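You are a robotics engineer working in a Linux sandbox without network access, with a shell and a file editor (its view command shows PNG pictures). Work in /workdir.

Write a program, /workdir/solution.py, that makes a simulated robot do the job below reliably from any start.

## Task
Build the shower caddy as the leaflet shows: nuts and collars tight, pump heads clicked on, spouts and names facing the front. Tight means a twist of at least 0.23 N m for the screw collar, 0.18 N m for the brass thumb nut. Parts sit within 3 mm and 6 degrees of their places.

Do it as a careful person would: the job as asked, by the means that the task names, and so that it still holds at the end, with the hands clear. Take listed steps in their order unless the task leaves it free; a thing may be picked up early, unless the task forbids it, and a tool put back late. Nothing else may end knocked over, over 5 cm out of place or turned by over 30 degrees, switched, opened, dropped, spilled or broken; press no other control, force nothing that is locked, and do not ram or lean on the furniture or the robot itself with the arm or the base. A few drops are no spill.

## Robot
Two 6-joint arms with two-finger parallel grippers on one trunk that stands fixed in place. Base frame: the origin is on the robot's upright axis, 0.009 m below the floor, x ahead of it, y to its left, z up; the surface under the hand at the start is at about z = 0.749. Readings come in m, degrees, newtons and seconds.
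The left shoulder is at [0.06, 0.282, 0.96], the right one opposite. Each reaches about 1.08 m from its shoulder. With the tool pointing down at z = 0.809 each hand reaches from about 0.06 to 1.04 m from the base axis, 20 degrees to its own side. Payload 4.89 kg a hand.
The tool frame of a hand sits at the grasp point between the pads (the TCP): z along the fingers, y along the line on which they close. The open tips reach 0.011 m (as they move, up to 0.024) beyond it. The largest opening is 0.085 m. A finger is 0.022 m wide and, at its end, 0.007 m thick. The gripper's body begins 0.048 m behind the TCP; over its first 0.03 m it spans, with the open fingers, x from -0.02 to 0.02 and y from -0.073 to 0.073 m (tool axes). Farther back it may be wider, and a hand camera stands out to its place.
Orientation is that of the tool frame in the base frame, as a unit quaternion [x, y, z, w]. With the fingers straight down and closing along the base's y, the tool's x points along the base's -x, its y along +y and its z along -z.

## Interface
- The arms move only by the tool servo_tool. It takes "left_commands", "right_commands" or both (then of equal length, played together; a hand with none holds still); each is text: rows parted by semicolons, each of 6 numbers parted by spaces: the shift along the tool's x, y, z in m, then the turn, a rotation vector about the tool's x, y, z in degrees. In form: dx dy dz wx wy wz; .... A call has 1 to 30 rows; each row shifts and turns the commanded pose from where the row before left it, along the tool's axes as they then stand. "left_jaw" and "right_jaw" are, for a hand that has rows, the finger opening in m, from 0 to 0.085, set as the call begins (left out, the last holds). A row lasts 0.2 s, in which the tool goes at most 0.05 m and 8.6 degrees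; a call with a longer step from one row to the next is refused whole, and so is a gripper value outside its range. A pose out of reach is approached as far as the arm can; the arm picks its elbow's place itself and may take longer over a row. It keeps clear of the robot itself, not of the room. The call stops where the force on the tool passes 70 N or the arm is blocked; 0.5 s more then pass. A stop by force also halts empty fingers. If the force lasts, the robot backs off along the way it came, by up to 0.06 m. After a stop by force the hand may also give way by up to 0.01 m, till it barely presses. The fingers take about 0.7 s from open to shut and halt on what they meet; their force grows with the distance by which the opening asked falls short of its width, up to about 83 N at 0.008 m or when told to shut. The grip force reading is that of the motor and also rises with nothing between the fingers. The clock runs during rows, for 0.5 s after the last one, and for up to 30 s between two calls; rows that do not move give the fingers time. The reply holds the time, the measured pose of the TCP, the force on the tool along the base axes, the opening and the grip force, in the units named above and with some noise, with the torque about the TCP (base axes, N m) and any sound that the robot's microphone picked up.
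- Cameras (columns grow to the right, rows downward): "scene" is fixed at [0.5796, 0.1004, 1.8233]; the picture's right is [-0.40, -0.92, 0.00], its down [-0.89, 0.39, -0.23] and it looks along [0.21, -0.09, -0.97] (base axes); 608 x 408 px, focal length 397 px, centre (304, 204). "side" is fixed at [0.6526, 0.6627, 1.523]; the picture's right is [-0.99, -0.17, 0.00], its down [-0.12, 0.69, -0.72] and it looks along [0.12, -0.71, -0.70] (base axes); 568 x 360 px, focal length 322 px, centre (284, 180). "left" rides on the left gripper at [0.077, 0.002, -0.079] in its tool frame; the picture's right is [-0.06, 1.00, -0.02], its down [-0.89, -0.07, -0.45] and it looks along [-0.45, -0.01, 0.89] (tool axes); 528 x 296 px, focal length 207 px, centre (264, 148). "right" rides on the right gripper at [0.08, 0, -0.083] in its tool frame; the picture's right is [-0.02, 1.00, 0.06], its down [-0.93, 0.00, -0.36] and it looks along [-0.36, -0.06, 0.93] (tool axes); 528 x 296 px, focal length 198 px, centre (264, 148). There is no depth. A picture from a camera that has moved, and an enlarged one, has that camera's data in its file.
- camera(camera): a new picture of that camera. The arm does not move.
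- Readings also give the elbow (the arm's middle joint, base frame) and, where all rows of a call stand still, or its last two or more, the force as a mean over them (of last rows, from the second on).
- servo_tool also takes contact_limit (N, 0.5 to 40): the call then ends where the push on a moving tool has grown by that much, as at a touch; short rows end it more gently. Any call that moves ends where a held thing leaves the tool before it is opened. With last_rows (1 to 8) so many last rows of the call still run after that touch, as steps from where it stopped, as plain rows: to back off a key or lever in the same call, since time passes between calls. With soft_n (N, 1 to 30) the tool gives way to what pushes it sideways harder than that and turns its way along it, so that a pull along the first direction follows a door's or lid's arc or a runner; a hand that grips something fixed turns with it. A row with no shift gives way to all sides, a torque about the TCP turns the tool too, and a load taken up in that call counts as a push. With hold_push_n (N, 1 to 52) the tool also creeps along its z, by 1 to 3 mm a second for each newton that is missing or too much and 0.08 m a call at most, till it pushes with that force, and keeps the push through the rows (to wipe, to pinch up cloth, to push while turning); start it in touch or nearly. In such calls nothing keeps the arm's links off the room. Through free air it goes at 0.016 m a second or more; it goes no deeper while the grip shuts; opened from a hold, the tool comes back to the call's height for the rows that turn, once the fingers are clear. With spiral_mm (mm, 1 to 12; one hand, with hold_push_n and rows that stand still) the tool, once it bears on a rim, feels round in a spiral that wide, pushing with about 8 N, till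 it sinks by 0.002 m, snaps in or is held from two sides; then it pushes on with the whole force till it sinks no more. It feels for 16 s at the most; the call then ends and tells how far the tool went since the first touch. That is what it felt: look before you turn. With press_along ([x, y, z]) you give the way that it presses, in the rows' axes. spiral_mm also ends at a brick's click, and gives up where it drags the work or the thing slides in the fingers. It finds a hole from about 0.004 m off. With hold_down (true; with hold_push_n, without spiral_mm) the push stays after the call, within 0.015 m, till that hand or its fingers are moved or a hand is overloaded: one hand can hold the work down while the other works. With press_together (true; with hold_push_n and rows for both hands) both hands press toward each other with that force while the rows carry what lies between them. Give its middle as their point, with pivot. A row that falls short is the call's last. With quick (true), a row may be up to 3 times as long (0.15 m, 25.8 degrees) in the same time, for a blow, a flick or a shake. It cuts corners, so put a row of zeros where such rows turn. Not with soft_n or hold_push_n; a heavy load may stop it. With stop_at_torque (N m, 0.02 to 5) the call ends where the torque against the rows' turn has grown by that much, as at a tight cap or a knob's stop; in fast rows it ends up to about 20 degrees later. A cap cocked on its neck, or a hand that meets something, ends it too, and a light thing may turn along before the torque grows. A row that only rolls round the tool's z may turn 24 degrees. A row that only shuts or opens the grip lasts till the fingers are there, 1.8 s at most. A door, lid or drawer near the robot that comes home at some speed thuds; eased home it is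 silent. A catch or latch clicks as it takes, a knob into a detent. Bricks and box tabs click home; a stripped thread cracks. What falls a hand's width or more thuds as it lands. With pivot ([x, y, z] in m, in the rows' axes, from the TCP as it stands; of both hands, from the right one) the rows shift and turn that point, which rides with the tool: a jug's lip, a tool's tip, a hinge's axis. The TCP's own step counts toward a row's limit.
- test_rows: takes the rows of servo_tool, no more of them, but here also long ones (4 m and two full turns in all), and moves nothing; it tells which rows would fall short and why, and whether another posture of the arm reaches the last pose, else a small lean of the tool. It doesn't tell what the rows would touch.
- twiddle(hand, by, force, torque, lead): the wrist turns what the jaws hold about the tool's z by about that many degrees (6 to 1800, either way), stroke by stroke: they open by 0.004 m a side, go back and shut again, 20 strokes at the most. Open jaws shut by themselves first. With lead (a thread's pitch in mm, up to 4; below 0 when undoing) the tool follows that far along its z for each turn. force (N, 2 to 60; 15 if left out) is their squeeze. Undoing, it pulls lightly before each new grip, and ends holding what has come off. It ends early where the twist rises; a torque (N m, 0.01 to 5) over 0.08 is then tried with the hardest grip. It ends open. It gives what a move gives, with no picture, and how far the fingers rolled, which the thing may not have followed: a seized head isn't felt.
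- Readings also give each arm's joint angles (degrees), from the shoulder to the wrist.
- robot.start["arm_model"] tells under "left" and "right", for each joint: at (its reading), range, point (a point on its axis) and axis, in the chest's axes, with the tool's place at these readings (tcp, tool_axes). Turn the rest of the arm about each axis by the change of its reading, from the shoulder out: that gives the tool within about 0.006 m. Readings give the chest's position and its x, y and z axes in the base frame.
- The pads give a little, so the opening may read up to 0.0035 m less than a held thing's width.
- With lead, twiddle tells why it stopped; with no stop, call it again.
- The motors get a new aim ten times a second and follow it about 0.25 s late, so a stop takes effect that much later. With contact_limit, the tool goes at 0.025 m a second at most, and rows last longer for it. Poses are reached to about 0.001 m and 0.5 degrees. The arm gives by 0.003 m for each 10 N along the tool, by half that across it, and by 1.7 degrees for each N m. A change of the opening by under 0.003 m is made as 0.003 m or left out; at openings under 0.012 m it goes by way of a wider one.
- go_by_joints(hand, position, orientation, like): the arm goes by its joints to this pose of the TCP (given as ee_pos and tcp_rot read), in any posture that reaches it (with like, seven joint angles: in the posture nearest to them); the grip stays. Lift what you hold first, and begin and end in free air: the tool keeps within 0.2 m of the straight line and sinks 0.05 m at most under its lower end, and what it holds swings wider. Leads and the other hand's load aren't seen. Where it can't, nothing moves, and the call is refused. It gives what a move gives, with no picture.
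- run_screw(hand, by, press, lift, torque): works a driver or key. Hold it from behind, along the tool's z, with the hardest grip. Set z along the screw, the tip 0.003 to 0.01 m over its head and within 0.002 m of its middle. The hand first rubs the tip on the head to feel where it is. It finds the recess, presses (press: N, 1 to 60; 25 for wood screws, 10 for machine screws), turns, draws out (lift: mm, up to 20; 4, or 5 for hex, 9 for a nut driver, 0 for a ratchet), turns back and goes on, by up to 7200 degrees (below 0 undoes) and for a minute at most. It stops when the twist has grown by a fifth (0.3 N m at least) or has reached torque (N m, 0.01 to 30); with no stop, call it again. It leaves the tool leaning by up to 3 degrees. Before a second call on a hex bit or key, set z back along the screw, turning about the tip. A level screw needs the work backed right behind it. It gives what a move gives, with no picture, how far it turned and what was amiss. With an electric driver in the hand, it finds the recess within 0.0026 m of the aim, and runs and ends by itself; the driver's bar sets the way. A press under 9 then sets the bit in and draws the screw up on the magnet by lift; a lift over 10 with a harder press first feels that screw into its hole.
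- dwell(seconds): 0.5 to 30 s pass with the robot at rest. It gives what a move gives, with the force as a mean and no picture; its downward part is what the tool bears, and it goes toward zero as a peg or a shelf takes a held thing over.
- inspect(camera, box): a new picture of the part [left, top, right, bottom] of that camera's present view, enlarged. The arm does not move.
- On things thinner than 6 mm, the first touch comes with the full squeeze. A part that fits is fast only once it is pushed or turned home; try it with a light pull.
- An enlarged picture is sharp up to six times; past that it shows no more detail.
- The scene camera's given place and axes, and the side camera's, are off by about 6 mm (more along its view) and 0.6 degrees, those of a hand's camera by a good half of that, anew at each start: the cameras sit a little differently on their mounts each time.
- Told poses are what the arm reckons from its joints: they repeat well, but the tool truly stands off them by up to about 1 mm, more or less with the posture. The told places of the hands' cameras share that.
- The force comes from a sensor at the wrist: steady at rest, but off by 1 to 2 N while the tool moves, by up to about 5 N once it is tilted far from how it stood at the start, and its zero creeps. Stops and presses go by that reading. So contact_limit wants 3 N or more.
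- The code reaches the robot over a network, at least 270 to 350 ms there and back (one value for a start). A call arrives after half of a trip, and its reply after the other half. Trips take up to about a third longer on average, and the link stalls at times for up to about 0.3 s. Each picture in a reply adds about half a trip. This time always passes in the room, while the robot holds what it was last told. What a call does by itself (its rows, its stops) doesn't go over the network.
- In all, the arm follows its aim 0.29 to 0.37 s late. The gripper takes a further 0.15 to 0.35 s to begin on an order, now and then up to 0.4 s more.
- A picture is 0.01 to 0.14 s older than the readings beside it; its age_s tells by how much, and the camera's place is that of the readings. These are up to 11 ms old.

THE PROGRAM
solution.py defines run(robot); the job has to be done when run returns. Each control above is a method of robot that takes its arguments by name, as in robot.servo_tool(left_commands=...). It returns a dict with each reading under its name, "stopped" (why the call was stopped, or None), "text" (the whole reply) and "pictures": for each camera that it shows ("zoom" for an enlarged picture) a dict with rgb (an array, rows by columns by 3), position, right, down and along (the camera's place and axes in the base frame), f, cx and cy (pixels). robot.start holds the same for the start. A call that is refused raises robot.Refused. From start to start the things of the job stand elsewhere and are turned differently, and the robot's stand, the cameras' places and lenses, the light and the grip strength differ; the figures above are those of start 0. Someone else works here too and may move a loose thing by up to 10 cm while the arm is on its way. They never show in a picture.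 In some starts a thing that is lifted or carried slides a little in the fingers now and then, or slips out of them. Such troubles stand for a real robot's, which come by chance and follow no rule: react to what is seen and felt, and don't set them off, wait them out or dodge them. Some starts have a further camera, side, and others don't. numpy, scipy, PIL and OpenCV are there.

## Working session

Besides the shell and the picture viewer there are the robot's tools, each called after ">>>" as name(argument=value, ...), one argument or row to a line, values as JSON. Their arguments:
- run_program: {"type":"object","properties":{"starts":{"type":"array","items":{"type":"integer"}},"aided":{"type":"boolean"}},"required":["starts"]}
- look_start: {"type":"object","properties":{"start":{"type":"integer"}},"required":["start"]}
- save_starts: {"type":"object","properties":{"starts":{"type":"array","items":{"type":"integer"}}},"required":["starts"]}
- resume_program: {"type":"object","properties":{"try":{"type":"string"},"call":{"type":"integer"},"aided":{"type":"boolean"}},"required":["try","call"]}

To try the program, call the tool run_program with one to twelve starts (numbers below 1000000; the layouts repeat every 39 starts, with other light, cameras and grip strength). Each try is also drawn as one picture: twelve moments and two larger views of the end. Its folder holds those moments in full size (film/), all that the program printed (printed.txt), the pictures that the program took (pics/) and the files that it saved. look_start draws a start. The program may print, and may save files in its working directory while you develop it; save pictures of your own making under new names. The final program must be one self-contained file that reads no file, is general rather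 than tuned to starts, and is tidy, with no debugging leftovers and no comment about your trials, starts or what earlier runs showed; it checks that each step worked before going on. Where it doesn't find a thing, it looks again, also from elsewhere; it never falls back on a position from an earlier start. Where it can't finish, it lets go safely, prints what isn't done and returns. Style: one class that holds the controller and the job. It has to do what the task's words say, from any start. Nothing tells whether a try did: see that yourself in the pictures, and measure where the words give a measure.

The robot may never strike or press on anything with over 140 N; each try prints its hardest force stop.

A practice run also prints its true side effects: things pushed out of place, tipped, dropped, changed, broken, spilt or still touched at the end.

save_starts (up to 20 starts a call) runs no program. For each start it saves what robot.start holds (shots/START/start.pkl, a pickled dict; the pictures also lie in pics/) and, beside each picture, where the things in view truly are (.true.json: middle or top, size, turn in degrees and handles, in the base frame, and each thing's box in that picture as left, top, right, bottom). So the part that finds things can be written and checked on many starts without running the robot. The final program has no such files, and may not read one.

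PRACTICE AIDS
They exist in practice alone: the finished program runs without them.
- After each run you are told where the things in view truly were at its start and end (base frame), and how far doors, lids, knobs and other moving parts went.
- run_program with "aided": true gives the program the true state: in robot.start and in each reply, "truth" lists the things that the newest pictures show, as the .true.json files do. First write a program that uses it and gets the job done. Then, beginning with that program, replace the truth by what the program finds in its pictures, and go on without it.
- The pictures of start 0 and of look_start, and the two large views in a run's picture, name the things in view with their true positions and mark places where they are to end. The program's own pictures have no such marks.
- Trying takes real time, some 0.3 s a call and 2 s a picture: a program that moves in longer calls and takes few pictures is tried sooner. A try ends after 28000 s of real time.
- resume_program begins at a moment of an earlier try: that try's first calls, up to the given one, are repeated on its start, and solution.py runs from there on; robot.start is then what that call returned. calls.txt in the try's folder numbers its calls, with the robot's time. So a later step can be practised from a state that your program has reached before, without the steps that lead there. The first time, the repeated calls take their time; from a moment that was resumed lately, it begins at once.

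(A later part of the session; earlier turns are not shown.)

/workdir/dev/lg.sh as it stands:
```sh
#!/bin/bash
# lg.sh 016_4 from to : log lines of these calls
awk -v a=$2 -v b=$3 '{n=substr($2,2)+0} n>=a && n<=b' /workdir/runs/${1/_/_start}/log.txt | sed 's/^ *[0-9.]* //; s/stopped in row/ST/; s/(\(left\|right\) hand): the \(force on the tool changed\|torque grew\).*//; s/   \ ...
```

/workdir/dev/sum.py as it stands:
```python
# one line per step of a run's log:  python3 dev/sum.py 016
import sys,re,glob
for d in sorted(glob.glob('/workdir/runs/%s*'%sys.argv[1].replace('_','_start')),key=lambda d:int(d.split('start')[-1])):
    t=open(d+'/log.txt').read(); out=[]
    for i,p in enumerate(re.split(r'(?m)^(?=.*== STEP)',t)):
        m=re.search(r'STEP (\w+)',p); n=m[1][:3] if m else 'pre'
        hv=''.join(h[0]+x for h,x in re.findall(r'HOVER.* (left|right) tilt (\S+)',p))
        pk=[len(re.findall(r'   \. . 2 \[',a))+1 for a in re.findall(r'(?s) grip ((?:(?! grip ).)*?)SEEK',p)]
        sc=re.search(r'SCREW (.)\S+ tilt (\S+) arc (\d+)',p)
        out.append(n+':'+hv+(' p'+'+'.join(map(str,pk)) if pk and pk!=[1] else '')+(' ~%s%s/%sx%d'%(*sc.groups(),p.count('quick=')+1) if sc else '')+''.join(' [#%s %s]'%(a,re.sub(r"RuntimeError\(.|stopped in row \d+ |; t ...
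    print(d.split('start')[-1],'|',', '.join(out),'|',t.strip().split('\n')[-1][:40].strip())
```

>>> run_program(
  starts=[124,128,129,130,131,132,134,137],
)

```text
start 124: the program ran to its end; ended at 1458 s after 639 calls; force stops 0; side effects: none; picture: runs/035_start124/film.png
truly, at the start (base frame, m): caddy base middle [0.902, 0.039, 0.802], turned -109.0 degrees; green caddy bottle middle [0.889, 0.33, 0.798], turned -98.0 degrees; dip tube pump middle [0.933, -0.211, 0.816], turned -130.0 degrees; green name plate middle [0.758, -0.369, 0.759], turned 87.0 degrees; orange caddy bottle middle [0.939, 0.421, 0.798], turned -24.0 degrees; dip tube pump middle [0.896, -0.248, 0.816], turned -91.0 degrees; orange name plate middle [0.761, -0.29, 0.759], turned 87.0 degrees; pink caddy bottle middle [0.755, 0.548, 0.798], turned 84.0 degrees; dip tube pump middle [0.858, -0.284, 0.816], turned -127.0 degrees; pink name plate middle [0.765, -0.211, 0.759], turned 87.0 degrees; lock plate middle [0.737, 0.033, 0.755], turned 77.0 degrees; white drip tray middle [0.659, 0.022, 0.748], turned -86.0 degrees; screw collar middle [0.813, 0.289, 0.747], turned -63.0 degrees; pump head middle [0.78, 0.21, 0.749], turned -88.0 degrees; screw collar middle [0.88, 0.386, 0.747], turned -119.0 degrees; pump head middle [0.628, 0.346, 0.749], turned -104.0 degrees
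truly, at the end (base frame, m): caddy base middle [0.869, -0.015, 0.802], turned -119.0 degrees; green caddy bottle middle [0.926, 0.03, 0.805], turned -120.0 degrees; dip tube pump middle [0.926, 0.03, 0.831], turned -128.0 degrees; green name plate middle [0.853, 0.071, 0.76], turned -119.0 degrees; orange caddy bottle middle [0.892, -0.028, 0.805], turned -29.0 degrees; dip tube pump middle [0.891, -0.028, 0.831], turned -91.0 degrees; orange name plate middle [0.821, 0.012, 0.76], turned -119.0 degrees; pink caddy bottle middle [0.859, -0.087, 0.805], turned 59.0 degrees; dip tube pump middle [0.859, -0.087, 0.831], turned -113.0 degrees; pink name plate middle [0.788, -0.047, 0.76], turned -119.0 degrees; lock plate middle [0.893, -0.029, 0.844], turned 61.0 degrees; white drip tray middle [0.848, -0.003, 0.755], turned -119.0 degrees; screw collar middle [0.859, -0.087, 0.862], turned -95.0 degrees; pump head middle [0.846, -0.08, 0.898], turned -119.0 degrees; screw collar middle [0.892, -0.028, 0.862], turned -154.0 degrees; pump head middle [0.878, -0.021, 0.898], turned -120.0 degrees
The caddy is built.

start 128: the program ran to its end; ended at 1495 s after 653 calls; force stops 0; side effects: none; picture: runs/035_start128/film.png
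truly, at the start (base frame, m): caddy base middle [0.907, 0.122, 0.807], turned -79.0 degrees; green caddy bottle middle [0.834, 0.585, 0.803], turned 86.0 degrees; dip tube pump middle [0.857, -0.192, 0.823], turned -79.0 degrees; green name plate middle [0.745, -0.145, 0.758], turned -84.0 degrees; orange caddy bottle middle [0.81, 0.346, 0.803], turned -28.0 degrees; dip tube pump middle [0.849, -0.251, 0.823], turned -50.0 degrees; orange name plate middle [0.761, -0.312, 0.758], turned -84.0 degrees; pink caddy bottle middle [0.847, 0.42, 0.803], turned -69.0 degrees; dip tube pump middle [0.84, -0.309, 0.823], turned -167.0 degrees; pink name plate middle [0.754, -0.234, 0.758], turned 96.0 degrees; lock plate middle [0.748, 0.113, 0.751], turned 100.0 degrees; white drip tray middle [0.669, 0.09, 0.746], turned -78.0 degrees; screw collar middle [0.709, 0.318, 0.745], turned -61.0 degrees; pump head middle [0.624, 0.241, 0.747], turned -98.0 degrees; screw collar middle [0.742, 0.417, 0.745], turned 39.0 degrees; pump head middle [0.656, 0.35, 0.747], turned -84.0 degrees
truly, at the end (base frame, m): caddy base middle [0.886, 0.059, 0.807], turned -83.0 degrees; green caddy bottle middle [0.906, 0.138, 0.811], turned 97.0 degrees; dip tube pump middle [0.906, 0.138, 0.841], turned -52.0 degrees; green name plate middle [0.815, 0.126, 0.759], turned -82.0 degrees; orange caddy bottle middle [0.917, 0.063, 0.811], turned 8.0 degrees; dip tube pump middle [0.917, 0.063, 0.841], turned -11.0 degrees; orange name plate middle [0.824, 0.052, 0.759], turned -83.0 degrees; pink caddy bottle middle [0.926, -0.012, 0.811], turned -84.0 degrees; dip tube pump middle [0.925, -0.012, 0.841], turned -159.0 degrees; pink name plate middle [0.834, -0.024, 0.759], turned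 -83.0 degrees; lock plate middle [0.916, 0.063, 0.855], turned -83.0 degrees; white drip tray middle [0.859, 0.056, 0.754], turned -83.0 degrees; screw collar middle [0.926, -0.012, 0.876], turned 14.0 degrees; pump head middle [0.908, -0.014, 0.916], turned -83.0 degrees; screw collar middle [0.917, 0.063, 0.876], turned 121.0 degrees; pump head middle [0.899, 0.061, 0.916], turned -82.0 degrees
Mishap: the nut was not gripped: it is not between the fingers
The caddy is built.

start 129: the program ran to its end; ended at 1512 s after 755 calls; force stops 0; side effects: none; picture: runs/035_start129/film.png
truly, at the start (base frame, m): caddy base middle [0.888, -0.194, 0.813], turned 87.0 degrees; green caddy bottle middle [0.985, 0.045, 0.809], turned -44.0 degrees; dip tube pump middle [0.796, -0.454, 0.828], turned -55.0 degrees; green name plate middle [0.683, -0.582, 0.768], turned 76.0 degrees; orange caddy bottle middle [0.872, 0.058, 0.809], turned -91.0 degrees; dip tube pump middle [0.802, -0.509, 0.828], turned -130.0 degrees; orange name plate middle [0.724, -0.422, 0.768], turned 76.0 degrees; pink caddy bottle middle [0.761, 0.273, 0.809], turned 98.0 degrees; dip tube pump middle [0.81, -0.562, 0.828], turned -157.0 degrees; pink name plate middle [0.704, -0.502, 0.768], turned 76.0 degrees; lock plate middle [0.738, -0.174, 0.763], turned 80.0 degrees; white drip tray middle [0.653, -0.159, 0.757], turned 100.0 degrees; screw collar middle [0.818, 0.012, 0.756], turned -130.0 degrees; pump head middle [0.722, 0.047, 0.758], turned -95.0 degrees; screw collar middle [0.805, 0.09, 0.756], turned -96.0 degrees; pump head middle [0.724, 0.106, 0.758], turned -121.0 degrees
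truly, at the end (base frame, m): caddy base middle [0.86, -0.181, 0.813], turned -97.0 degrees; green caddy bottle middle [0.896, -0.115, 0.816], turned -8.0 degrees; dip tube pump middle [0.896, -0.115, 0.844], turned -114.0 degrees; green name plate middle [0.811, -0.105, 0.769], turned -97.0 degrees; orange caddy bottle middle [0.887, -0.185, 0.816], turned -97.0 degrees; dip tube pump middle [0.887, -0.185, 0.844], turned -161.0 degrees; orange name plate middle [0.802, -0.174, 0.769], turned -97.0 degrees; pink caddy bottle middle [0.879, -0.253, 0.816], turned 82.0 degrees; pink name plate middle [0.795, -0.243, 0.769], turned -97.0 degrees; lock plate middle [0.888, -0.185, 0.857], turned 83.0 degrees; white drip tray middle [0.836, -0.177, 0.764], turned 83.0 degrees; screw collar middle [0.879, -0.253, 0.876], turned -54.0 degrees; pump head middle [0.863, -0.252, 0.913], turned -96.0 degrees; screw collar middle [0.887, -0.185, 0.876], turned -33.0 degrees; pump head middle [0.871, -0.183, 0.913], turned -96.0 degrees; screw collar middle [0.896, -0.115, 0.876], turned -85.0 degrees
Mishap: the base has slipped out of the fingers
The caddy is built.

start 130: the program ran to its end; ended at 1285 s after 593 calls; force stops 0; side effects: none; picture: runs/035_start130/film.png
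truly, at the start (base frame, m): caddy base middle [0.851, 0.049, 0.794], turned -78.0 degrees; green caddy bottle middle [1.013, 0.277, 0.791], turned -112.0 degrees; dip tube pump middle [0.893, -0.187, 0.808], turned -120.0 degrees; green name plate middle [0.771, -0.186, 0.751], turned -107.0 degrees; orange caddy bottle middle [0.7, 0.531, 0.791], turned 166.0 degrees; dip tube pump middle [0.888, -0.238, 0.808], turned 23.0 degrees; orange name plate middle [0.748, -0.261, 0.751], turned 73.0 degrees; pink caddy bottle middle [1.018, 0.475, 0.791], turned -61.0 degrees; dip tube pump middle [0.883, -0.29, 0.808], turned -87.0 degrees; pink name plate middle [0.725, -0.336, 0.751], turned -107.0 degrees; lock plate middle [0.689, 0.027, 0.747], turned -91.0 degrees; white drip tray middle [0.604, 0.062, 0.741], turned 96.0 degrees; screw collar middle [0.831, 0.349, 0.74], turned -135.0 degrees; pump head middle [0.645, -0.162, 0.742], turned -19.0 degrees; screw collar middle [0.77, 0.313, 0.74], turned -95.0 degrees; pump head middle [0.685, 0.231, 0.742], turned -115.0 degrees
truly, at the end (base frame, m): caddy base middle [0.812, 0.019, 0.794], turned -92.0 degrees; green caddy bottle middle [0.84, 0.084, 0.797], turned -93.0 degrees; dip tube pump middle [0.84, 0.085, 0.823], turned -94.0 degrees; green name plate middle [0.759, 0.087, 0.752], turned -92.0 degrees; orange caddy bottle middle [0.838, 0.019, 0.797], turned 178.0 degrees; dip tube pump middle [0.838, 0.019, 0.823], turned 38.0 degrees; orange name plate middle [0.756, 0.021, 0.752], turned -92.0 degrees; pink caddy bottle middle [0.836, -0.048, 0.797], turned -93.0 degrees; dip tube pump middle [0.835, -0.048, 0.823], turned -40.0 degrees; pink name plate middle [0.754, -0.045, 0.752], turned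 -92.0 degrees; lock plate middle [0.837, 0.017, 0.835], turned -92.0 degrees; white drip tray middle [0.788, 0.021, 0.748], turned 88.0 degrees; screw collar middle [0.838, 0.019, 0.854], turned -158.0 degrees; pump head middle [0.82, -0.047, 0.889], turned -91.0 degrees; screw collar middle [0.836, -0.048, 0.854], turned -123.0 degrees; pump head middle [0.823, 0.019, 0.888], turned -92.0 degrees
The caddy is built.

start 131: the program ran to its end; ended at 1525 s after 662 calls; force stops 0; side effects: none; picture: runs/035_start131/film.png
truly, at the start (base frame, m): caddy base middle [0.904, 0.024, 0.797], turned -105.0 degrees; green caddy bottle middle [0.952, 0.21, 0.794], turned 34.0 degrees; dip tube pump middle [0.856, -0.203, 0.812], turned 101.0 degrees; green name plate middle [0.745, -0.393, 0.752], turned 79.0 degrees; orange caddy bottle middle [0.954, 0.366, 0.794], turned -143.0 degrees; dip tube pump middle [0.852, -0.258, 0.812], turned 150.0 degrees; orange name plate middle [0.76, -0.31, 0.752], turned -101.0 degrees; pink caddy bottle middle [0.744, 0.472, 0.794], turned -85.0 degrees; dip tube pump middle [0.846, -0.313, 0.812], turned -140.0 degrees; pink name plate middle [0.775, -0.228, 0.752], turned -101.0 degrees; lock plate middle [0.77, 0.037, 0.747], turned 84.0 degrees; white drip tray middle [0.685, -0.024, 0.74], turned 88.0 degrees; screw collar middle [0.676, 0.159, 0.739], turned -52.0 degrees; pump head middle [0.823, 0.214, 0.741], turned 60.0 degrees; screw collar middle [0.652, 0.249, 0.739], turned 26.0 degrees; pump head middle [0.742, 0.356, 0.741], turned -90.0 degrees
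truly, at the end (base frame, m): caddy base middle [0.902, 0.024, 0.797], turned -106.0 degrees; green caddy bottle middle [0.949, 0.085, 0.801], turned -15.0 degrees; dip tube pump middle [0.948, 0.085, 0.828], turned 141.0 degrees; green name plate middle [0.865, 0.109, 0.753], turned -106.0 degrees; orange caddy bottle middle [0.929, 0.017, 0.801], turned 165.0 degrees; dip tube pump middle [0.929, 0.017, 0.828], turned -174.0 degrees; orange name plate middle [0.845, 0.04, 0.753], turned -106.0 degrees; pink caddy bottle middle [0.91, -0.051, 0.801], turned -107.0 degrees; dip tube pump middle [0.909, -0.051, 0.828], turned -98.0 degrees; pink name plate middle [0.826, -0.028, 0.753], turned -105.0 degrees; lock plate middle [0.929, 0.016, 0.842], turned 74.0 degrees; white drip tray middle [0.878, 0.032, 0.748], turned 74.0 degrees; screw collar middle [0.929, 0.017, 0.861], turned 22.0 degrees; pump head middle [0.894, -0.047, 0.9], turned -106.0 degrees; screw collar middle [0.949, 0.085, 0.861], turned 126.0 degrees; pump head middle [0.914, 0.021, 0.899], turned -106.0 degrees
The caddy is built.

start 132: the program ran to its end; ended at 1312 s after 596 calls; force stops 0; side effects: none; picture: runs/035_start132/film.png
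truly, at the start (base frame, m): caddy base middle [0.878, -0.048, 0.81], turned -103.0 degrees; green caddy bottle middle [0.832, 0.295, 0.806], turned 115.0 degrees; dip tube pump middle [0.859, -0.294, 0.824], turned 126.0 degrees; green name plate middle [0.77, -0.301, 0.766], turned -113.0 degrees; orange caddy bottle middle [0.849, 0.171, 0.806], turned -128.0 degrees; dip tube pump middle [0.883, -0.341, 0.824], turned -177.0 degrees; orange name plate middle [0.709, -0.45, 0.766], turned 68.0 degrees; pink caddy bottle middle [0.896, 0.376, 0.806], turned -107.0 degrees; dip tube pump middle [0.907, -0.389, 0.824], turned 177.0 degrees; pink name plate middle [0.74, -0.376, 0.766], turned 68.0 degrees; lock plate middle [0.73, -0.017, 0.763], turned 100.0 degrees; white drip tray middle [0.646, -0.001, 0.755], turned -86.0 degrees; screw collar middle [0.691, 0.307, 0.754], turned 16.0 degrees; pump head middle [0.682, 0.2, 0.756], turned -83.0 degrees; screw collar middle [0.749, 0.263, 0.754], turned 98.0 degrees; pump head middle [0.766, 0.212, 0.756], turned -111.0 degrees
truly, at the end (base frame, m): caddy base middle [0.854, -0.06, 0.81], turned -83.0 degrees; green caddy bottle middle [0.873, 0.011, 0.813], turned 97.0 degrees; dip tube pump middle [0.873, 0.01, 0.84], turned 139.0 degrees; green name plate middle [0.79, 0.001, 0.767], turned -83.0 degrees; orange caddy bottle middle [0.88, -0.058, 0.813], turned -83.0 degrees; dip tube pump middle [0.88, -0.057, 0.84], turned 157.0 degrees; orange name plate middle [0.798, -0.067, 0.767], turned -83.0 degrees; pink caddy bottle middle [0.889, -0.124, 0.813], turned -173.0 degrees; dip tube pump middle [0.89, -0.123, 0.84], turned -159.0 degrees; pink name plate middle [0.807, -0.134, 0.767], turned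 -83.0 degrees; lock plate middle [0.881, -0.056, 0.852], turned 97.0 degrees; white drip tray middle [0.83, -0.064, 0.762], turned -83.0 degrees; screw collar middle [0.88, -0.058, 0.871], turned -156.0 degrees; pump head middle [0.874, -0.125, 0.907], turned -84.0 degrees; screw collar middle [0.889, -0.124, 0.871], turned -84.0 degrees; pump head middle [0.865, -0.059, 0.907], turned -83.0 degrees
The caddy is built.

start 134: the program ran to its end; ended at 1589 s after 643 calls; force stops 0; side effects: none; picture: runs/035_start134/film.png
truly, at the start (base frame, m): caddy base middle [0.904, 0.088, 0.804], turned -99.0 degrees; green caddy bottle middle [0.835, 0.319, 0.801], turned -68.0 degrees; dip tube pump middle [0.913, -0.215, 0.818], turned 110.0 degrees; green name plate middle [0.822, -0.176, 0.76], turned -80.0 degrees; orange caddy bottle middle [0.976, 0.42, 0.801], turned -116.0 degrees; dip tube pump middle [0.941, -0.261, 0.818], turned -83.0 degrees; orange name plate middle [0.836, -0.255, 0.76], turned 100.0 degrees; pink caddy bottle middle [0.928, 0.332, 0.801], turned 89.0 degrees; dip tube pump middle [0.968, -0.306, 0.818], turned -10.0 degrees; pink name plate middle [0.849, -0.335, 0.76], turned -80.0 degrees; lock plate middle [0.778, 0.041, 0.757], turned 101.0 degrees; white drip tray middle [0.71, -0.068, 0.75], turned -84.0 degrees; screw collar middle [0.686, 0.142, 0.748], turned -61.0 degrees; pump head middle [0.74, 0.253, 0.75], turned -53.0 degrees; screw collar middle [0.844, 0.429, 0.748], turned -104.0 degrees; pump head middle [0.742, 0.317, 0.75], turned 17.0 degrees
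truly, at the end (base frame, m): caddy base middle [0.905, 0.089, 0.804], turned -99.0 degrees; green caddy bottle middle [0.942, 0.152, 0.807], turned -99.0 degrees; dip tube pump middle [0.942, 0.152, 0.834], turned 152.0 degrees; green name plate middle [0.859, 0.164, 0.761], turned -99.0 degrees; orange caddy bottle middle [0.931, 0.084, 0.807], turned -99.0 degrees; dip tube pump middle [0.931, 0.084, 0.834], turned -2.0 degrees; orange name plate middle [0.849, 0.098, 0.761], turned -100.0 degrees; pink caddy bottle middle [0.921, 0.018, 0.807], turned 82.0 degrees; dip tube pump middle [0.921, 0.018, 0.834], turned -10.0 degrees; pink name plate middle [0.839, 0.031, 0.761], turned -99.0 degrees; lock plate middle [0.932, 0.086, 0.847], turned 81.0 degrees; white drip tray middle [0.881, 0.093, 0.756], turned -99.0 degrees; screw collar middle [0.921, 0.018, 0.865], turned 145.0 degrees; pump head middle [0.906, 0.021, 0.901], turned -99.0 degrees; screw collar middle [0.942, 0.152, 0.865], turned 105.0 degrees; pump head middle [0.916, 0.087, 0.902], turned -99.0 degrees
The caddy is built.

start 137: the program ran to its end; ended at 1354 s after 665 calls; force stops 0; side effects: none; picture: runs/035_start137/film.png
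truly, at the start (base frame, m): caddy base middle [0.903, -0.027, 0.8], turned -69.0 degrees; green caddy bottle middle [0.934, 0.282, 0.797], turned 122.0 degrees; dip tube pump middle [0.787, -0.27, 0.814], turned -42.0 degrees; green name plate middle [0.691, -0.332, 0.758], turned 88.0 degrees; orange caddy bottle middle [0.891, 0.214, 0.797], turned 103.0 degrees; dip tube pump middle [0.825, -0.304, 0.814], turned -128.0 degrees; orange name plate middle [0.693, -0.254, 0.758], turned 88.0 degrees; pink caddy bottle middle [0.751, 0.472, 0.797], turned 103.0 degrees; dip tube pump middle [0.864, -0.337, 0.814], turned 33.0 degrees; pink name plate middle [0.688, -0.409, 0.758], turned 88.0 degrees; lock plate middle [0.687, -0.078, 0.754], turned 94.0 degrees; white drip tray middle [0.622, 0.064, 0.748], turned -93.0 degrees; screw collar middle [0.797, 0.22, 0.746], turned -86.0 degrees; pump head middle [0.837, 0.338, 0.748], turned 36.0 degrees; screw collar middle [0.612, -0.216, 0.746], turned -101.0 degrees; pump head middle [0.726, 0.16, 0.748], turned -172.0 degrees
truly, at the end (base frame, m): caddy base middle [0.82, -0.04, 0.8], turned -97.0 degrees; green caddy bottle middle [0.854, 0.022, 0.803], turned 82.0 degrees; dip tube pump middle [0.853, 0.022, 0.829], turned 34.0 degrees; green name plate middle [0.774, 0.032, 0.759], turned -97.0 degrees; orange caddy bottle middle [0.846, -0.043, 0.803], turned 82.0 degrees; dip tube pump middle [0.845, -0.043, 0.829], turned -81.0 degrees; orange name plate middle [0.766, -0.034, 0.759], turned -97.0 degrees; pink caddy bottle middle [0.837, -0.109, 0.803], turned 82.0 degrees; dip tube pump middle [0.837, -0.109, 0.829], turned 64.0 degrees; pink name plate middle [0.759, -0.098, 0.759], turned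 -97.0 degrees; lock plate middle [0.846, -0.043, 0.841], turned 82.0 degrees; white drip tray middle [0.796, -0.038, 0.754], turned -97.0 degrees; screw collar middle [0.846, -0.043, 0.859], turned 3.0 degrees; pump head middle [0.83, -0.041, 0.894], turned -97.0 degrees; screw collar middle [0.837, -0.109, 0.859], turned 0.0 degrees; pump head middle [0.822, -0.107, 0.894], turned -97.0 degrees
Mishap: the collar is not where it should be
The caddy is built.
```

```bash
cd /workdir/dev; grep -E "SCREW|TIGHT|FOLLOW|!!!" ../runs/035_start124/log.txt | cut -c1-230; echo; grep -nE "!!!" ../runs/035_start137/log.txt | cut -c1-200; python3 sum.py 035 | cut -c1-260
```

```text
  82.0 #44 FOLLOW [-0.2  0.4 -0. ] [ 0.  -0.   0.2]
 303.7 #157 SCREW left tilt -15 arc 150
 488.0 #203 TIGHT True grip 22 -0.06 0.14 0.22 0.22
 496.8 #210 FOLLOW [-1.2 -0.4  0. ] [0.  0.  0.1]
 536.7 #230 SCREW right tilt 0 arc 300
 642.3 #262 TIGHT True grip 26 0.0 0.19 0.21 0.24 0.26 0.25 0.29 0.34
 652.0 #269 FOLLOW [0.3 0.1 0. ] [ 0.  -0.  -0.2]
 795.3 #342 SCREW left tilt -25 arc 140
 864.7 #365 TIGHT True grip 26 -0.12 0.26 0.09 0.19 0.34
 872.9 #372 FOLLOW [-11.6   6.6   0. ] [  0.  -0. -10.]
 910.3 #390 SCREW right tilt -15 arc 140
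 989.0 #413 TIGHT True grip 26 0.04 0.01 0.39 0.37
 996.8 #418 FOLLOW [-0.2 -0.1  0. ] [-0. -0. -1.]
1038.0 #437 SCREW right tilt 0 arc 300
1091.1 #456 TIGHT True grip 21 0.02 0.01 0.32 0.3 0.35 0.36
1098.5 #461 FOLLOW [13.4 -1.7  0. ] [ -0.    0.  -11.2]

311: 643.2 #303 !!! fit RuntimeError('the collar is not where it should be')
124 | pre:, tra:r-5, bot:l-15, bot:l-20, bot:l-30, pla:r-15, nut:l-10 ~l-15/150x18, nut:r-5 ~r0/300x9, pum:r-30, pum:r-20, pum:r-15, col:l-15 ~l-25/140x6, col:l-20 ~r-15/140x6, col:l-20 ~r0/300x3, hea:l-25, hea:l-25, hea:l-25, nam:r0r-25 p1+2, nam:r0l-20, nam:
128 | pre:, tra:l0, bot:l-10, bot:l-20, bot:l-30, pla:l35, nut:l-5 ~l0/300x8, nut:r-20 [#199 the nut was not gripped: it is not between the fingers], nut:r-20 ~r-30/130x19, pum:l-40, pum:r-35, pum:r-30, col:l-10 ~l-15/170x4, col:l-20 ~l-20/120x6, col:l-30 ~r-3
129 | pre:r0r0 [#41 the base has slipped out of the fingers], tra:r0, bot:l-40, bot:r-20, bot:r-40, pla:r0, nut:r-15 p6 ~r-20/140x14, nut:r0 p11+11+5 ~r0/300x7, pum:r-15, pum:r-10, pum:r-5, col:r-15 ~r-10/170x4, col:r-10 ~r0/300x3, col:r0 ~r0/300x3, hea:r-10, 
130 | pre:, tra:r0, bot:l-25, bot:l-5, bot:l-25, pla:l-5, nut:l0 ~l0/300x9, nut:r0 p3 ~r0/300x9, pum:r-20, pum:r-15, pum:r-10, col:l0 ~l0/300x3, col:l-5 ~l0/300x3, col:l-15 ~r0/300x3, hea:l0, hea:l-10, hea:r-5, nam:l-20, nam:r-10, nam:r-20 | 1285.2 #593 END re
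131 | pre:, tra:l0 p6, bot:l-20, bot:l-25, bot:l-30, pla:r40, nut:l-20 ~l-35/130x26, nut:r-10 ~r0/300x7, pum:l-40, pum:r-35, pum:r-20, col:l-25 ~l-35/130x6, col:l-25 ~l-25/100x7, col:r-20 ~r-25/140x5, hea:l-25, hea:l-25, hea:l-20, nam:r0r-30 p1+5, nam:r-20, na
132 | pre:, tra:r0, bot:l-15, bot:l-25, bot:l-30, pla:r-5, nut:l-10 ~l0/300x9, nut:r-5 ~r0/300x9, pum:r-20, pum:r-15, pum:r-15, col:l-15 ~l-15/140x7, col:r-20 ~r-10/150x6, col:r-25 ~r0/300x3, hea:l-15, hea:l-25, hea:r-10, nam:r-15, nam:r0r-20 p1+1, nam:r-20 | 
134 | pre:, tra:l0, bot:l-15, bot:l-15, bot:l-20, pla:r45, nut:l-15 ~l-20/150x18, nut:r-20 ~r-35/140x21, pum:r-50, pum:r-40, pum:r-30, col:l-15 ~l-25/140x7, col:l-20 ~l-20/120x8, col:l-25 ~l-25/110x9, hea:l-20, hea:l-20, hea:l-25, nam:l-30, nam:r0l-30, nam:r-2
137 | pre:, tra:r0, bot:l-10, bot:l-15, bot:l-20, pla:r-5, nut:l-5 ~l0/300x7, nut:r0 ~r0/300x7, pum:r-20, pum:r-10, pum:r-5, col:l-10 [#303 the collar is not where it should be], col:l-10 ~l0/300x3, col:l-15 ~r0/300x3, col:r0 ~r0/300x3, hea:l-10, hea:l-15, hea
```

```bash
cd /workdir/dev; ./lg.sh 035_124 352 366 150; echo; ./lg.sh 035_124 444 457 150; echo; ./lg.sh 035_124 194 204 150; echo;  ./lg.sh 035_137 297 304 200
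```

```text
#352 l 13 quick=1 left_=0.0382 [899.4 39.6 883.2] F [-0.5 1.3 -1.3] T -0.12 -0.13 -0.15 gap 38.0 0 e30 s62
#353 l 19 stop_=0.27 left_=0.0253 [901.7 48. 882.5] F [1.3 1.5 1.5] T -0.11 -0.13 0.05 gap 30.4 41 e26 s-88
#354 l 13 quick=1 left_=0.0382 [898.7 39.5 884. ] F [-0.3 0.9 -1.3] T -0.06 -0.09 -0.11 gap 38.4 0 e29 s62
#355 l 19 stop_=0.27 left_=0.027 [902.2 48.4 882.4] F [-0.9 0.1 3.1] T -0.05 0.2 0.03 gap 30.4 26 e25 s-88
#356 l 14 quick=1 left_=0.0382 [899.3 38.9 883.5] F [-0.1 0.7 -1.3] T -0.05 -0.07 -0.1 gap 38.4 0 e30 s62
#357 l 19 stop_=0.27 left_=0.027 [901.4 48.1 882.4] F [0.9 1.2 2.8] T -0.11 0.09 0.0 gap 29.6 20 e26 s-88
#358 l 13 quick=1 left_=0.0382 [898.9 39.4 884.4] F [0. 0.6 -1.1] T -0.05 -0.06 -0.08 gap 38.0 0 e30 s62
#359 l 19 stop_=0.27 left_=0.026 [897.5 42. 884.3] F [-0.9 0.9 0. ] T -0.12 -0.12 -0.13 gap 30.4 34 e49 s31 ST 7 
#360 l 3 left_=0.0384 [897.5 41.8 884.4] F [-0.5 0.9 -1.1] T -0.09 -0.13 -0.12 gap 38.4 0 e49 s31
#361 l 1 left_=0.0269 [897.5 41.8 884.5] F [-0.6 0.8 -0.9] T -0.11 -0.12 -0.13 gap 30.4 26 e49 s31
#362 l 2 [897.1 42. 884.5] F [-0.6 0.8 0.2] T -0.15 -0.14 0.26 gap 30.4 25 e50 s28
#363 l 2 [897. 41.9 884.7] F [-1.3 0.5 -0.3] T -0.22 -0.05 0.09 gap 30.4 26 e51 s25
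#364 l 2 [897.5 42.2 884.5] F [-1.4 0.4 2.4] T -0.16 -0.06 0.19 gap 30.4 26 e52 s22
#365 l 2 [897.4 42.4 884.6] F [-0.6 -0.6 1.2] T -0.25 -0.2 0.34 gap 30.4 26 e53 s19
#365 TIGHT True grip 26 -0.12 0.26 0.09 0.19 0.34
#366 l 1 left_=0.0394 [896.9 42.3 883.6] F [-0.5 1. -0.7] T -0.13 -0.09 -0.13 gap 39.6 0 e53 s18

#444 r 4 conta=8 [859.8 -83.9 885.3] F [0.1 0.1 0. ] T -0.02 0.01 0.02 gap 39.3 0 e37 s-168
#444 feel False [0.5 0.9 0.1]
#445 r 16 stop_=0.12 right=0.0267 [858.6 -84.6 883.6] F [1.2 -1.3 4.9] T 0.02 -0.1 0.05 gap 29.6 20 e38 s132
#446 r 16 quick=1 right=0.0382 [858.7 -84.6 880.4] F [-0.7 -0.6 -0.2] T 0.1 -0.11 0.03 gap 38.0 0 e37 s-168
#447 r 16 stop_=0.12 right=0.0257 [859.8 -85.2 878.6] F [0.4 -1. 4.1] T 0.16 0.01 0.05 gap 29.6 33 e37 s132
#448 r 16 quick=1 right=0.0382 [859.2 -85. 880. ] F [-0.3 -0.8 -0.3] T 0.11 -0.04 0.01 gap 38.7 0 e38 s-168
#449 r 16 stop_=0.12 right=0.0266 [859.6 -84.9 879. ] F [-0.1 0.9 0.7] T -0.16 -0.14 -0.14 gap 29.6 26 e39 s-54 ST 9 
#450 r 3 right=0.0376 [859.6 -84.9 879. ] F [-1.1 1. -0.1] T -0.14 -0.16 0.02 gap 38.0 0 e39 s-55
#451 r 1 right=0.0266 [859.6 -84.9 879. ] F [-0.8 0.9 -0.1] T -0.14 -0.12 0.03 gap 29.6 20 e39 s-55
#452 r 2 [859.6 -85. 879. ] F [-1. -0.9 -0.1] T 0.12 -0.15 0.01 gap 29.6 21 e38 s-52
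#453 r 2 [859.6 -84.9 879. ] F [-0.6 0.1 -0.4] T -0.01 -0.11 0.32 gap 29.6 20 e38 s-50
#454 r 2 [859.7 -85.1 879.2] F [-0.4 -0.6 0.2] T -0.01 -0.09 0.3 gap 29.6 21 e38 s-47
#455 r 2 [859.5 -85. 879.4] F [-0.7 -0.1 0.7] T -0.04 -0.06 0.35 gap 29.6 21 e38 s-44
#456 r 2 [859.5 -85.1 879.8] F [-0.2 -1.1 2.9] T 0.06 -0.08 0.36 gap 29.6 21 e38 s-40
#456 TIGHT True grip 21 0.02 0.01 0.32 0.3 0.35 0.36
#457 r 1 right=0.0386 [859.3 -85. 878.6] F [-0.2 0.2 1.1] T -0.02 -0.04 0.01 gap 38.7 0 e38 s-40

#194 l 20 stop_=0.21 left_=0.0201 [909.6 101. 873.3] F [-0.7 1.4 -0.2] T -0.1 -0.06 0.01 gap 23.7 26 e25 s-88
#195 l 14 quick=1 left_=0.0317 [906.6 93. 875. ] F [-0.9 0.5 -0.6] T -0.06 -0.14 -0.07 gap 31.6 0 e27 s69
#196 l 20 stop_=0.21 left_=0.0201 [908.9 101.4 874.5] F [-2.7 -0.1 2.9] T 0.02 0.01 0.03 gap 23.7 26 e23 s-89
#197 l 14 quick=1 left_=0.0317 [906.8 92.5 874. ] F [-0.2 0.3 -0.8] T -0.01 -0.05 -0.04 gap 31.6 0 e26 s69
#198 l 20 stop_=0.21 left_=0.02 [903.4 97.3 874.1] F [-0.6 -0.1 -0.1] T -0.1 -0.11 -0.31 gap 23.1 26 e49 s5 ST 11 
#199 l 3 left_=0.0311 [903.4 97.3 874.1] F [-0.7 0.8 -0.5] T -0.09 -0.11 -0.06 gap 31.6 0 e49 s6
#200 l 1 left_=0.0201 [904.3 97.3 873.5] F [0.1 1.1 -0.5] T -0.05 -0.01 -0.03 gap 22.7 20 e49 s6
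#201 l 2 [904.6 97.5 873.5] F [1.3 -0.1 -0.3] T 0.02 0.0 0.14 gap 23.1 20 e49 s3
#202 l 2 [904.4 97.7 873.4] F [-0.8 0.2 -0.1] T -0.17 -0.01 0.22 gap 23.1 22 e49 s0
#203 l 2 [904.4 98.2 873.7] F [2. 0.2 -0.5] T -0.14 -0.12 0.22 gap 23.7 22 e50 s-3
#203 TIGHT True grip 22 -0.06 0.14 0.22 0.22
#204 l 1 left_=0.0327 [904.6 98.3 873.9] F [-0.9 0.4 -0.8] T -0.05 -0.14 -0.04 gap 32.8 0 e49 s-4

#297 r 4 [850.4 -166.6 927.7] F [0.1 0.1 0.7] T 0.01 -0.02 -0.01 gap 21.6 0 e55 s-4
#298 fit pump light 0.72 [837.9 -107.8 763.5] h-97.4 t0.0 moved [0.3 0. -0.2] [-0. 0. 0.2] [296, 298]
#298 == STEP collar None [-70. 28. 127.6] real 865 cpu 59
#298 HOVER collar dark [766.5 364.4 739.1] h-0.6 t0.0 left tilt -10 closing 100 170 at [0. 0. 7.5] cost 9
#299 r 22 [419. -598.8 1101.1] F [0.2 0.1 0.3] T 0.02 0.01 -0.01 gap 21.6 0 e109 s-46
#300 l 23 left_=0.0435 [753. 423.8 806.3] F [0.5 0.8 0.5] T -0.15 0.05 0.03 gap 43.7 0 e97 s-2
#302 l 4 [763.3 363.7 805.9] F [0.5 1.4 0.4] T -0.22 0.06 0.02 gap 43.7 0 e94 s3
#303 !!! fit RuntimeError('the collar is not where it should be')
#303 fit collar dark -0.01 [766.5 364.4 739.1] h-0.6 t0.0 moved [0. 0. 0.] [0. 0. 0.] [303, 301]
#304 l 1 left_=0.0527 [763.9 363.5 806.1] F [0.6 0.8 0.4] T -0.15 0.06 0.01 gap 52.3 0 e94 s4
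```

```bash
cd /workdir/dev; cat > t28.py <<'E'
import re,glob,numpy as np
rows=[]
for f in sorted(glob.glob('/workdir/runs/03[3-9]_start*/log.txt')+glob.glob('/workdir/runs/04*_start*/log.txt')):
    kind=None; L=open(f).read().split('\n')
    for i,l in enumerate(L):
        m=re.search('== STEP (\w+)',l)
        if m: kind=m[1]
        m=re.search(r'#(\d+) TIGHT (\w+) grip (\d+) (.*)',l)
        if m:
            v=np.array(m[4].split(),float); fo=next((x for x in L[i:i+30] if 'FOLLOW' in x),'[0]'); turn=float(re.findall(r'-?[\d.]+',fo)[-1])
            rows.append((kind,f.split('/')[3],m[1],m[2],v[1:]-v[0],turn))
for k in('nut','collar'):
    R=[r for r in rows if r[0]==k and r[3]=='True']; print(k,len(R),'false',sum(r[0]==k and r[3]=='False' for r in rows))
    print(' mean last3 pct',np.percentile([r[4][-3:].mean() for r in R],[0,5,25,50,75,95,100]).round(2),' max pct',np.percentile([r[4].max() for r in R],[0,5,25,50,75,95,100]).round(2),'turn',np.percentile([abs(r[5]) for r in R],[50,75,90,95,100]).round(1))
    for r in sorted(R,key=lambda r:-abs(r[5]))[:7]: print('  ',r[1],r[2],r[4].round(2),r[5])
E
python3 t28.py
```

```text
nut 51 false 12
 mean last3 pct [0.24 0.24 0.26 0.28 0.29 0.34 0.55]  max pct [0.27 0.27 0.29 0.31 0.34 0.4  0.66] turn [0.2 0.4 0.5 0.6 0.9]
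   035_start129 257 [0.32 0.36] 0.9
   035_start131 218 [0.29 0.27] -0.8
   034_start95 233 [0.37 0.3 ] -0.7
   034_start90 270 [0.28 0.32] -0.6
   034_start95 337 [0.26 0.24 0.2  0.17 0.11 0.08 0.05 0.   0.14 0.29 0.28] -0.6
   034_start98 199 [0.2  0.34 0.29] 0.5
   034_start99 318 [0.17 0.19 0.15 0.23 0.19 0.29 0.28] -0.5
collar 64 false 0
 mean last3 pct [0.21 0.23 0.28 0.32 0.36 0.5  0.52]  max pct [0.34 0.34 0.39 0.45 0.54 0.7  0.84] turn [ 0.   0.1  0.9  5.5 11.2]
   035_start124 456 [-0.01  0.3   0.28  0.33  0.34] -11.2
   035_start124 365 [0.38 0.21 0.31 0.46] -10.0
   033_start82 383 [0.04 0.08 0.15 0.27 0.33 0.43] -7.4
   034_start99 479 [0.21 0.37 0.42] -6.1
   034_start99 520 [0.01 0.44 0.5 ] -2.3
   033_start79 415 [-0.01  0.45  0.62] -1.3
   035_start124 413 [-0.03  0.35  0.33] -1.0/workdir/dev/t28.py:6: SyntaxWarning: invalid escape sequence '\w'
  m=re.search('== STEP (\w+)',l)
```

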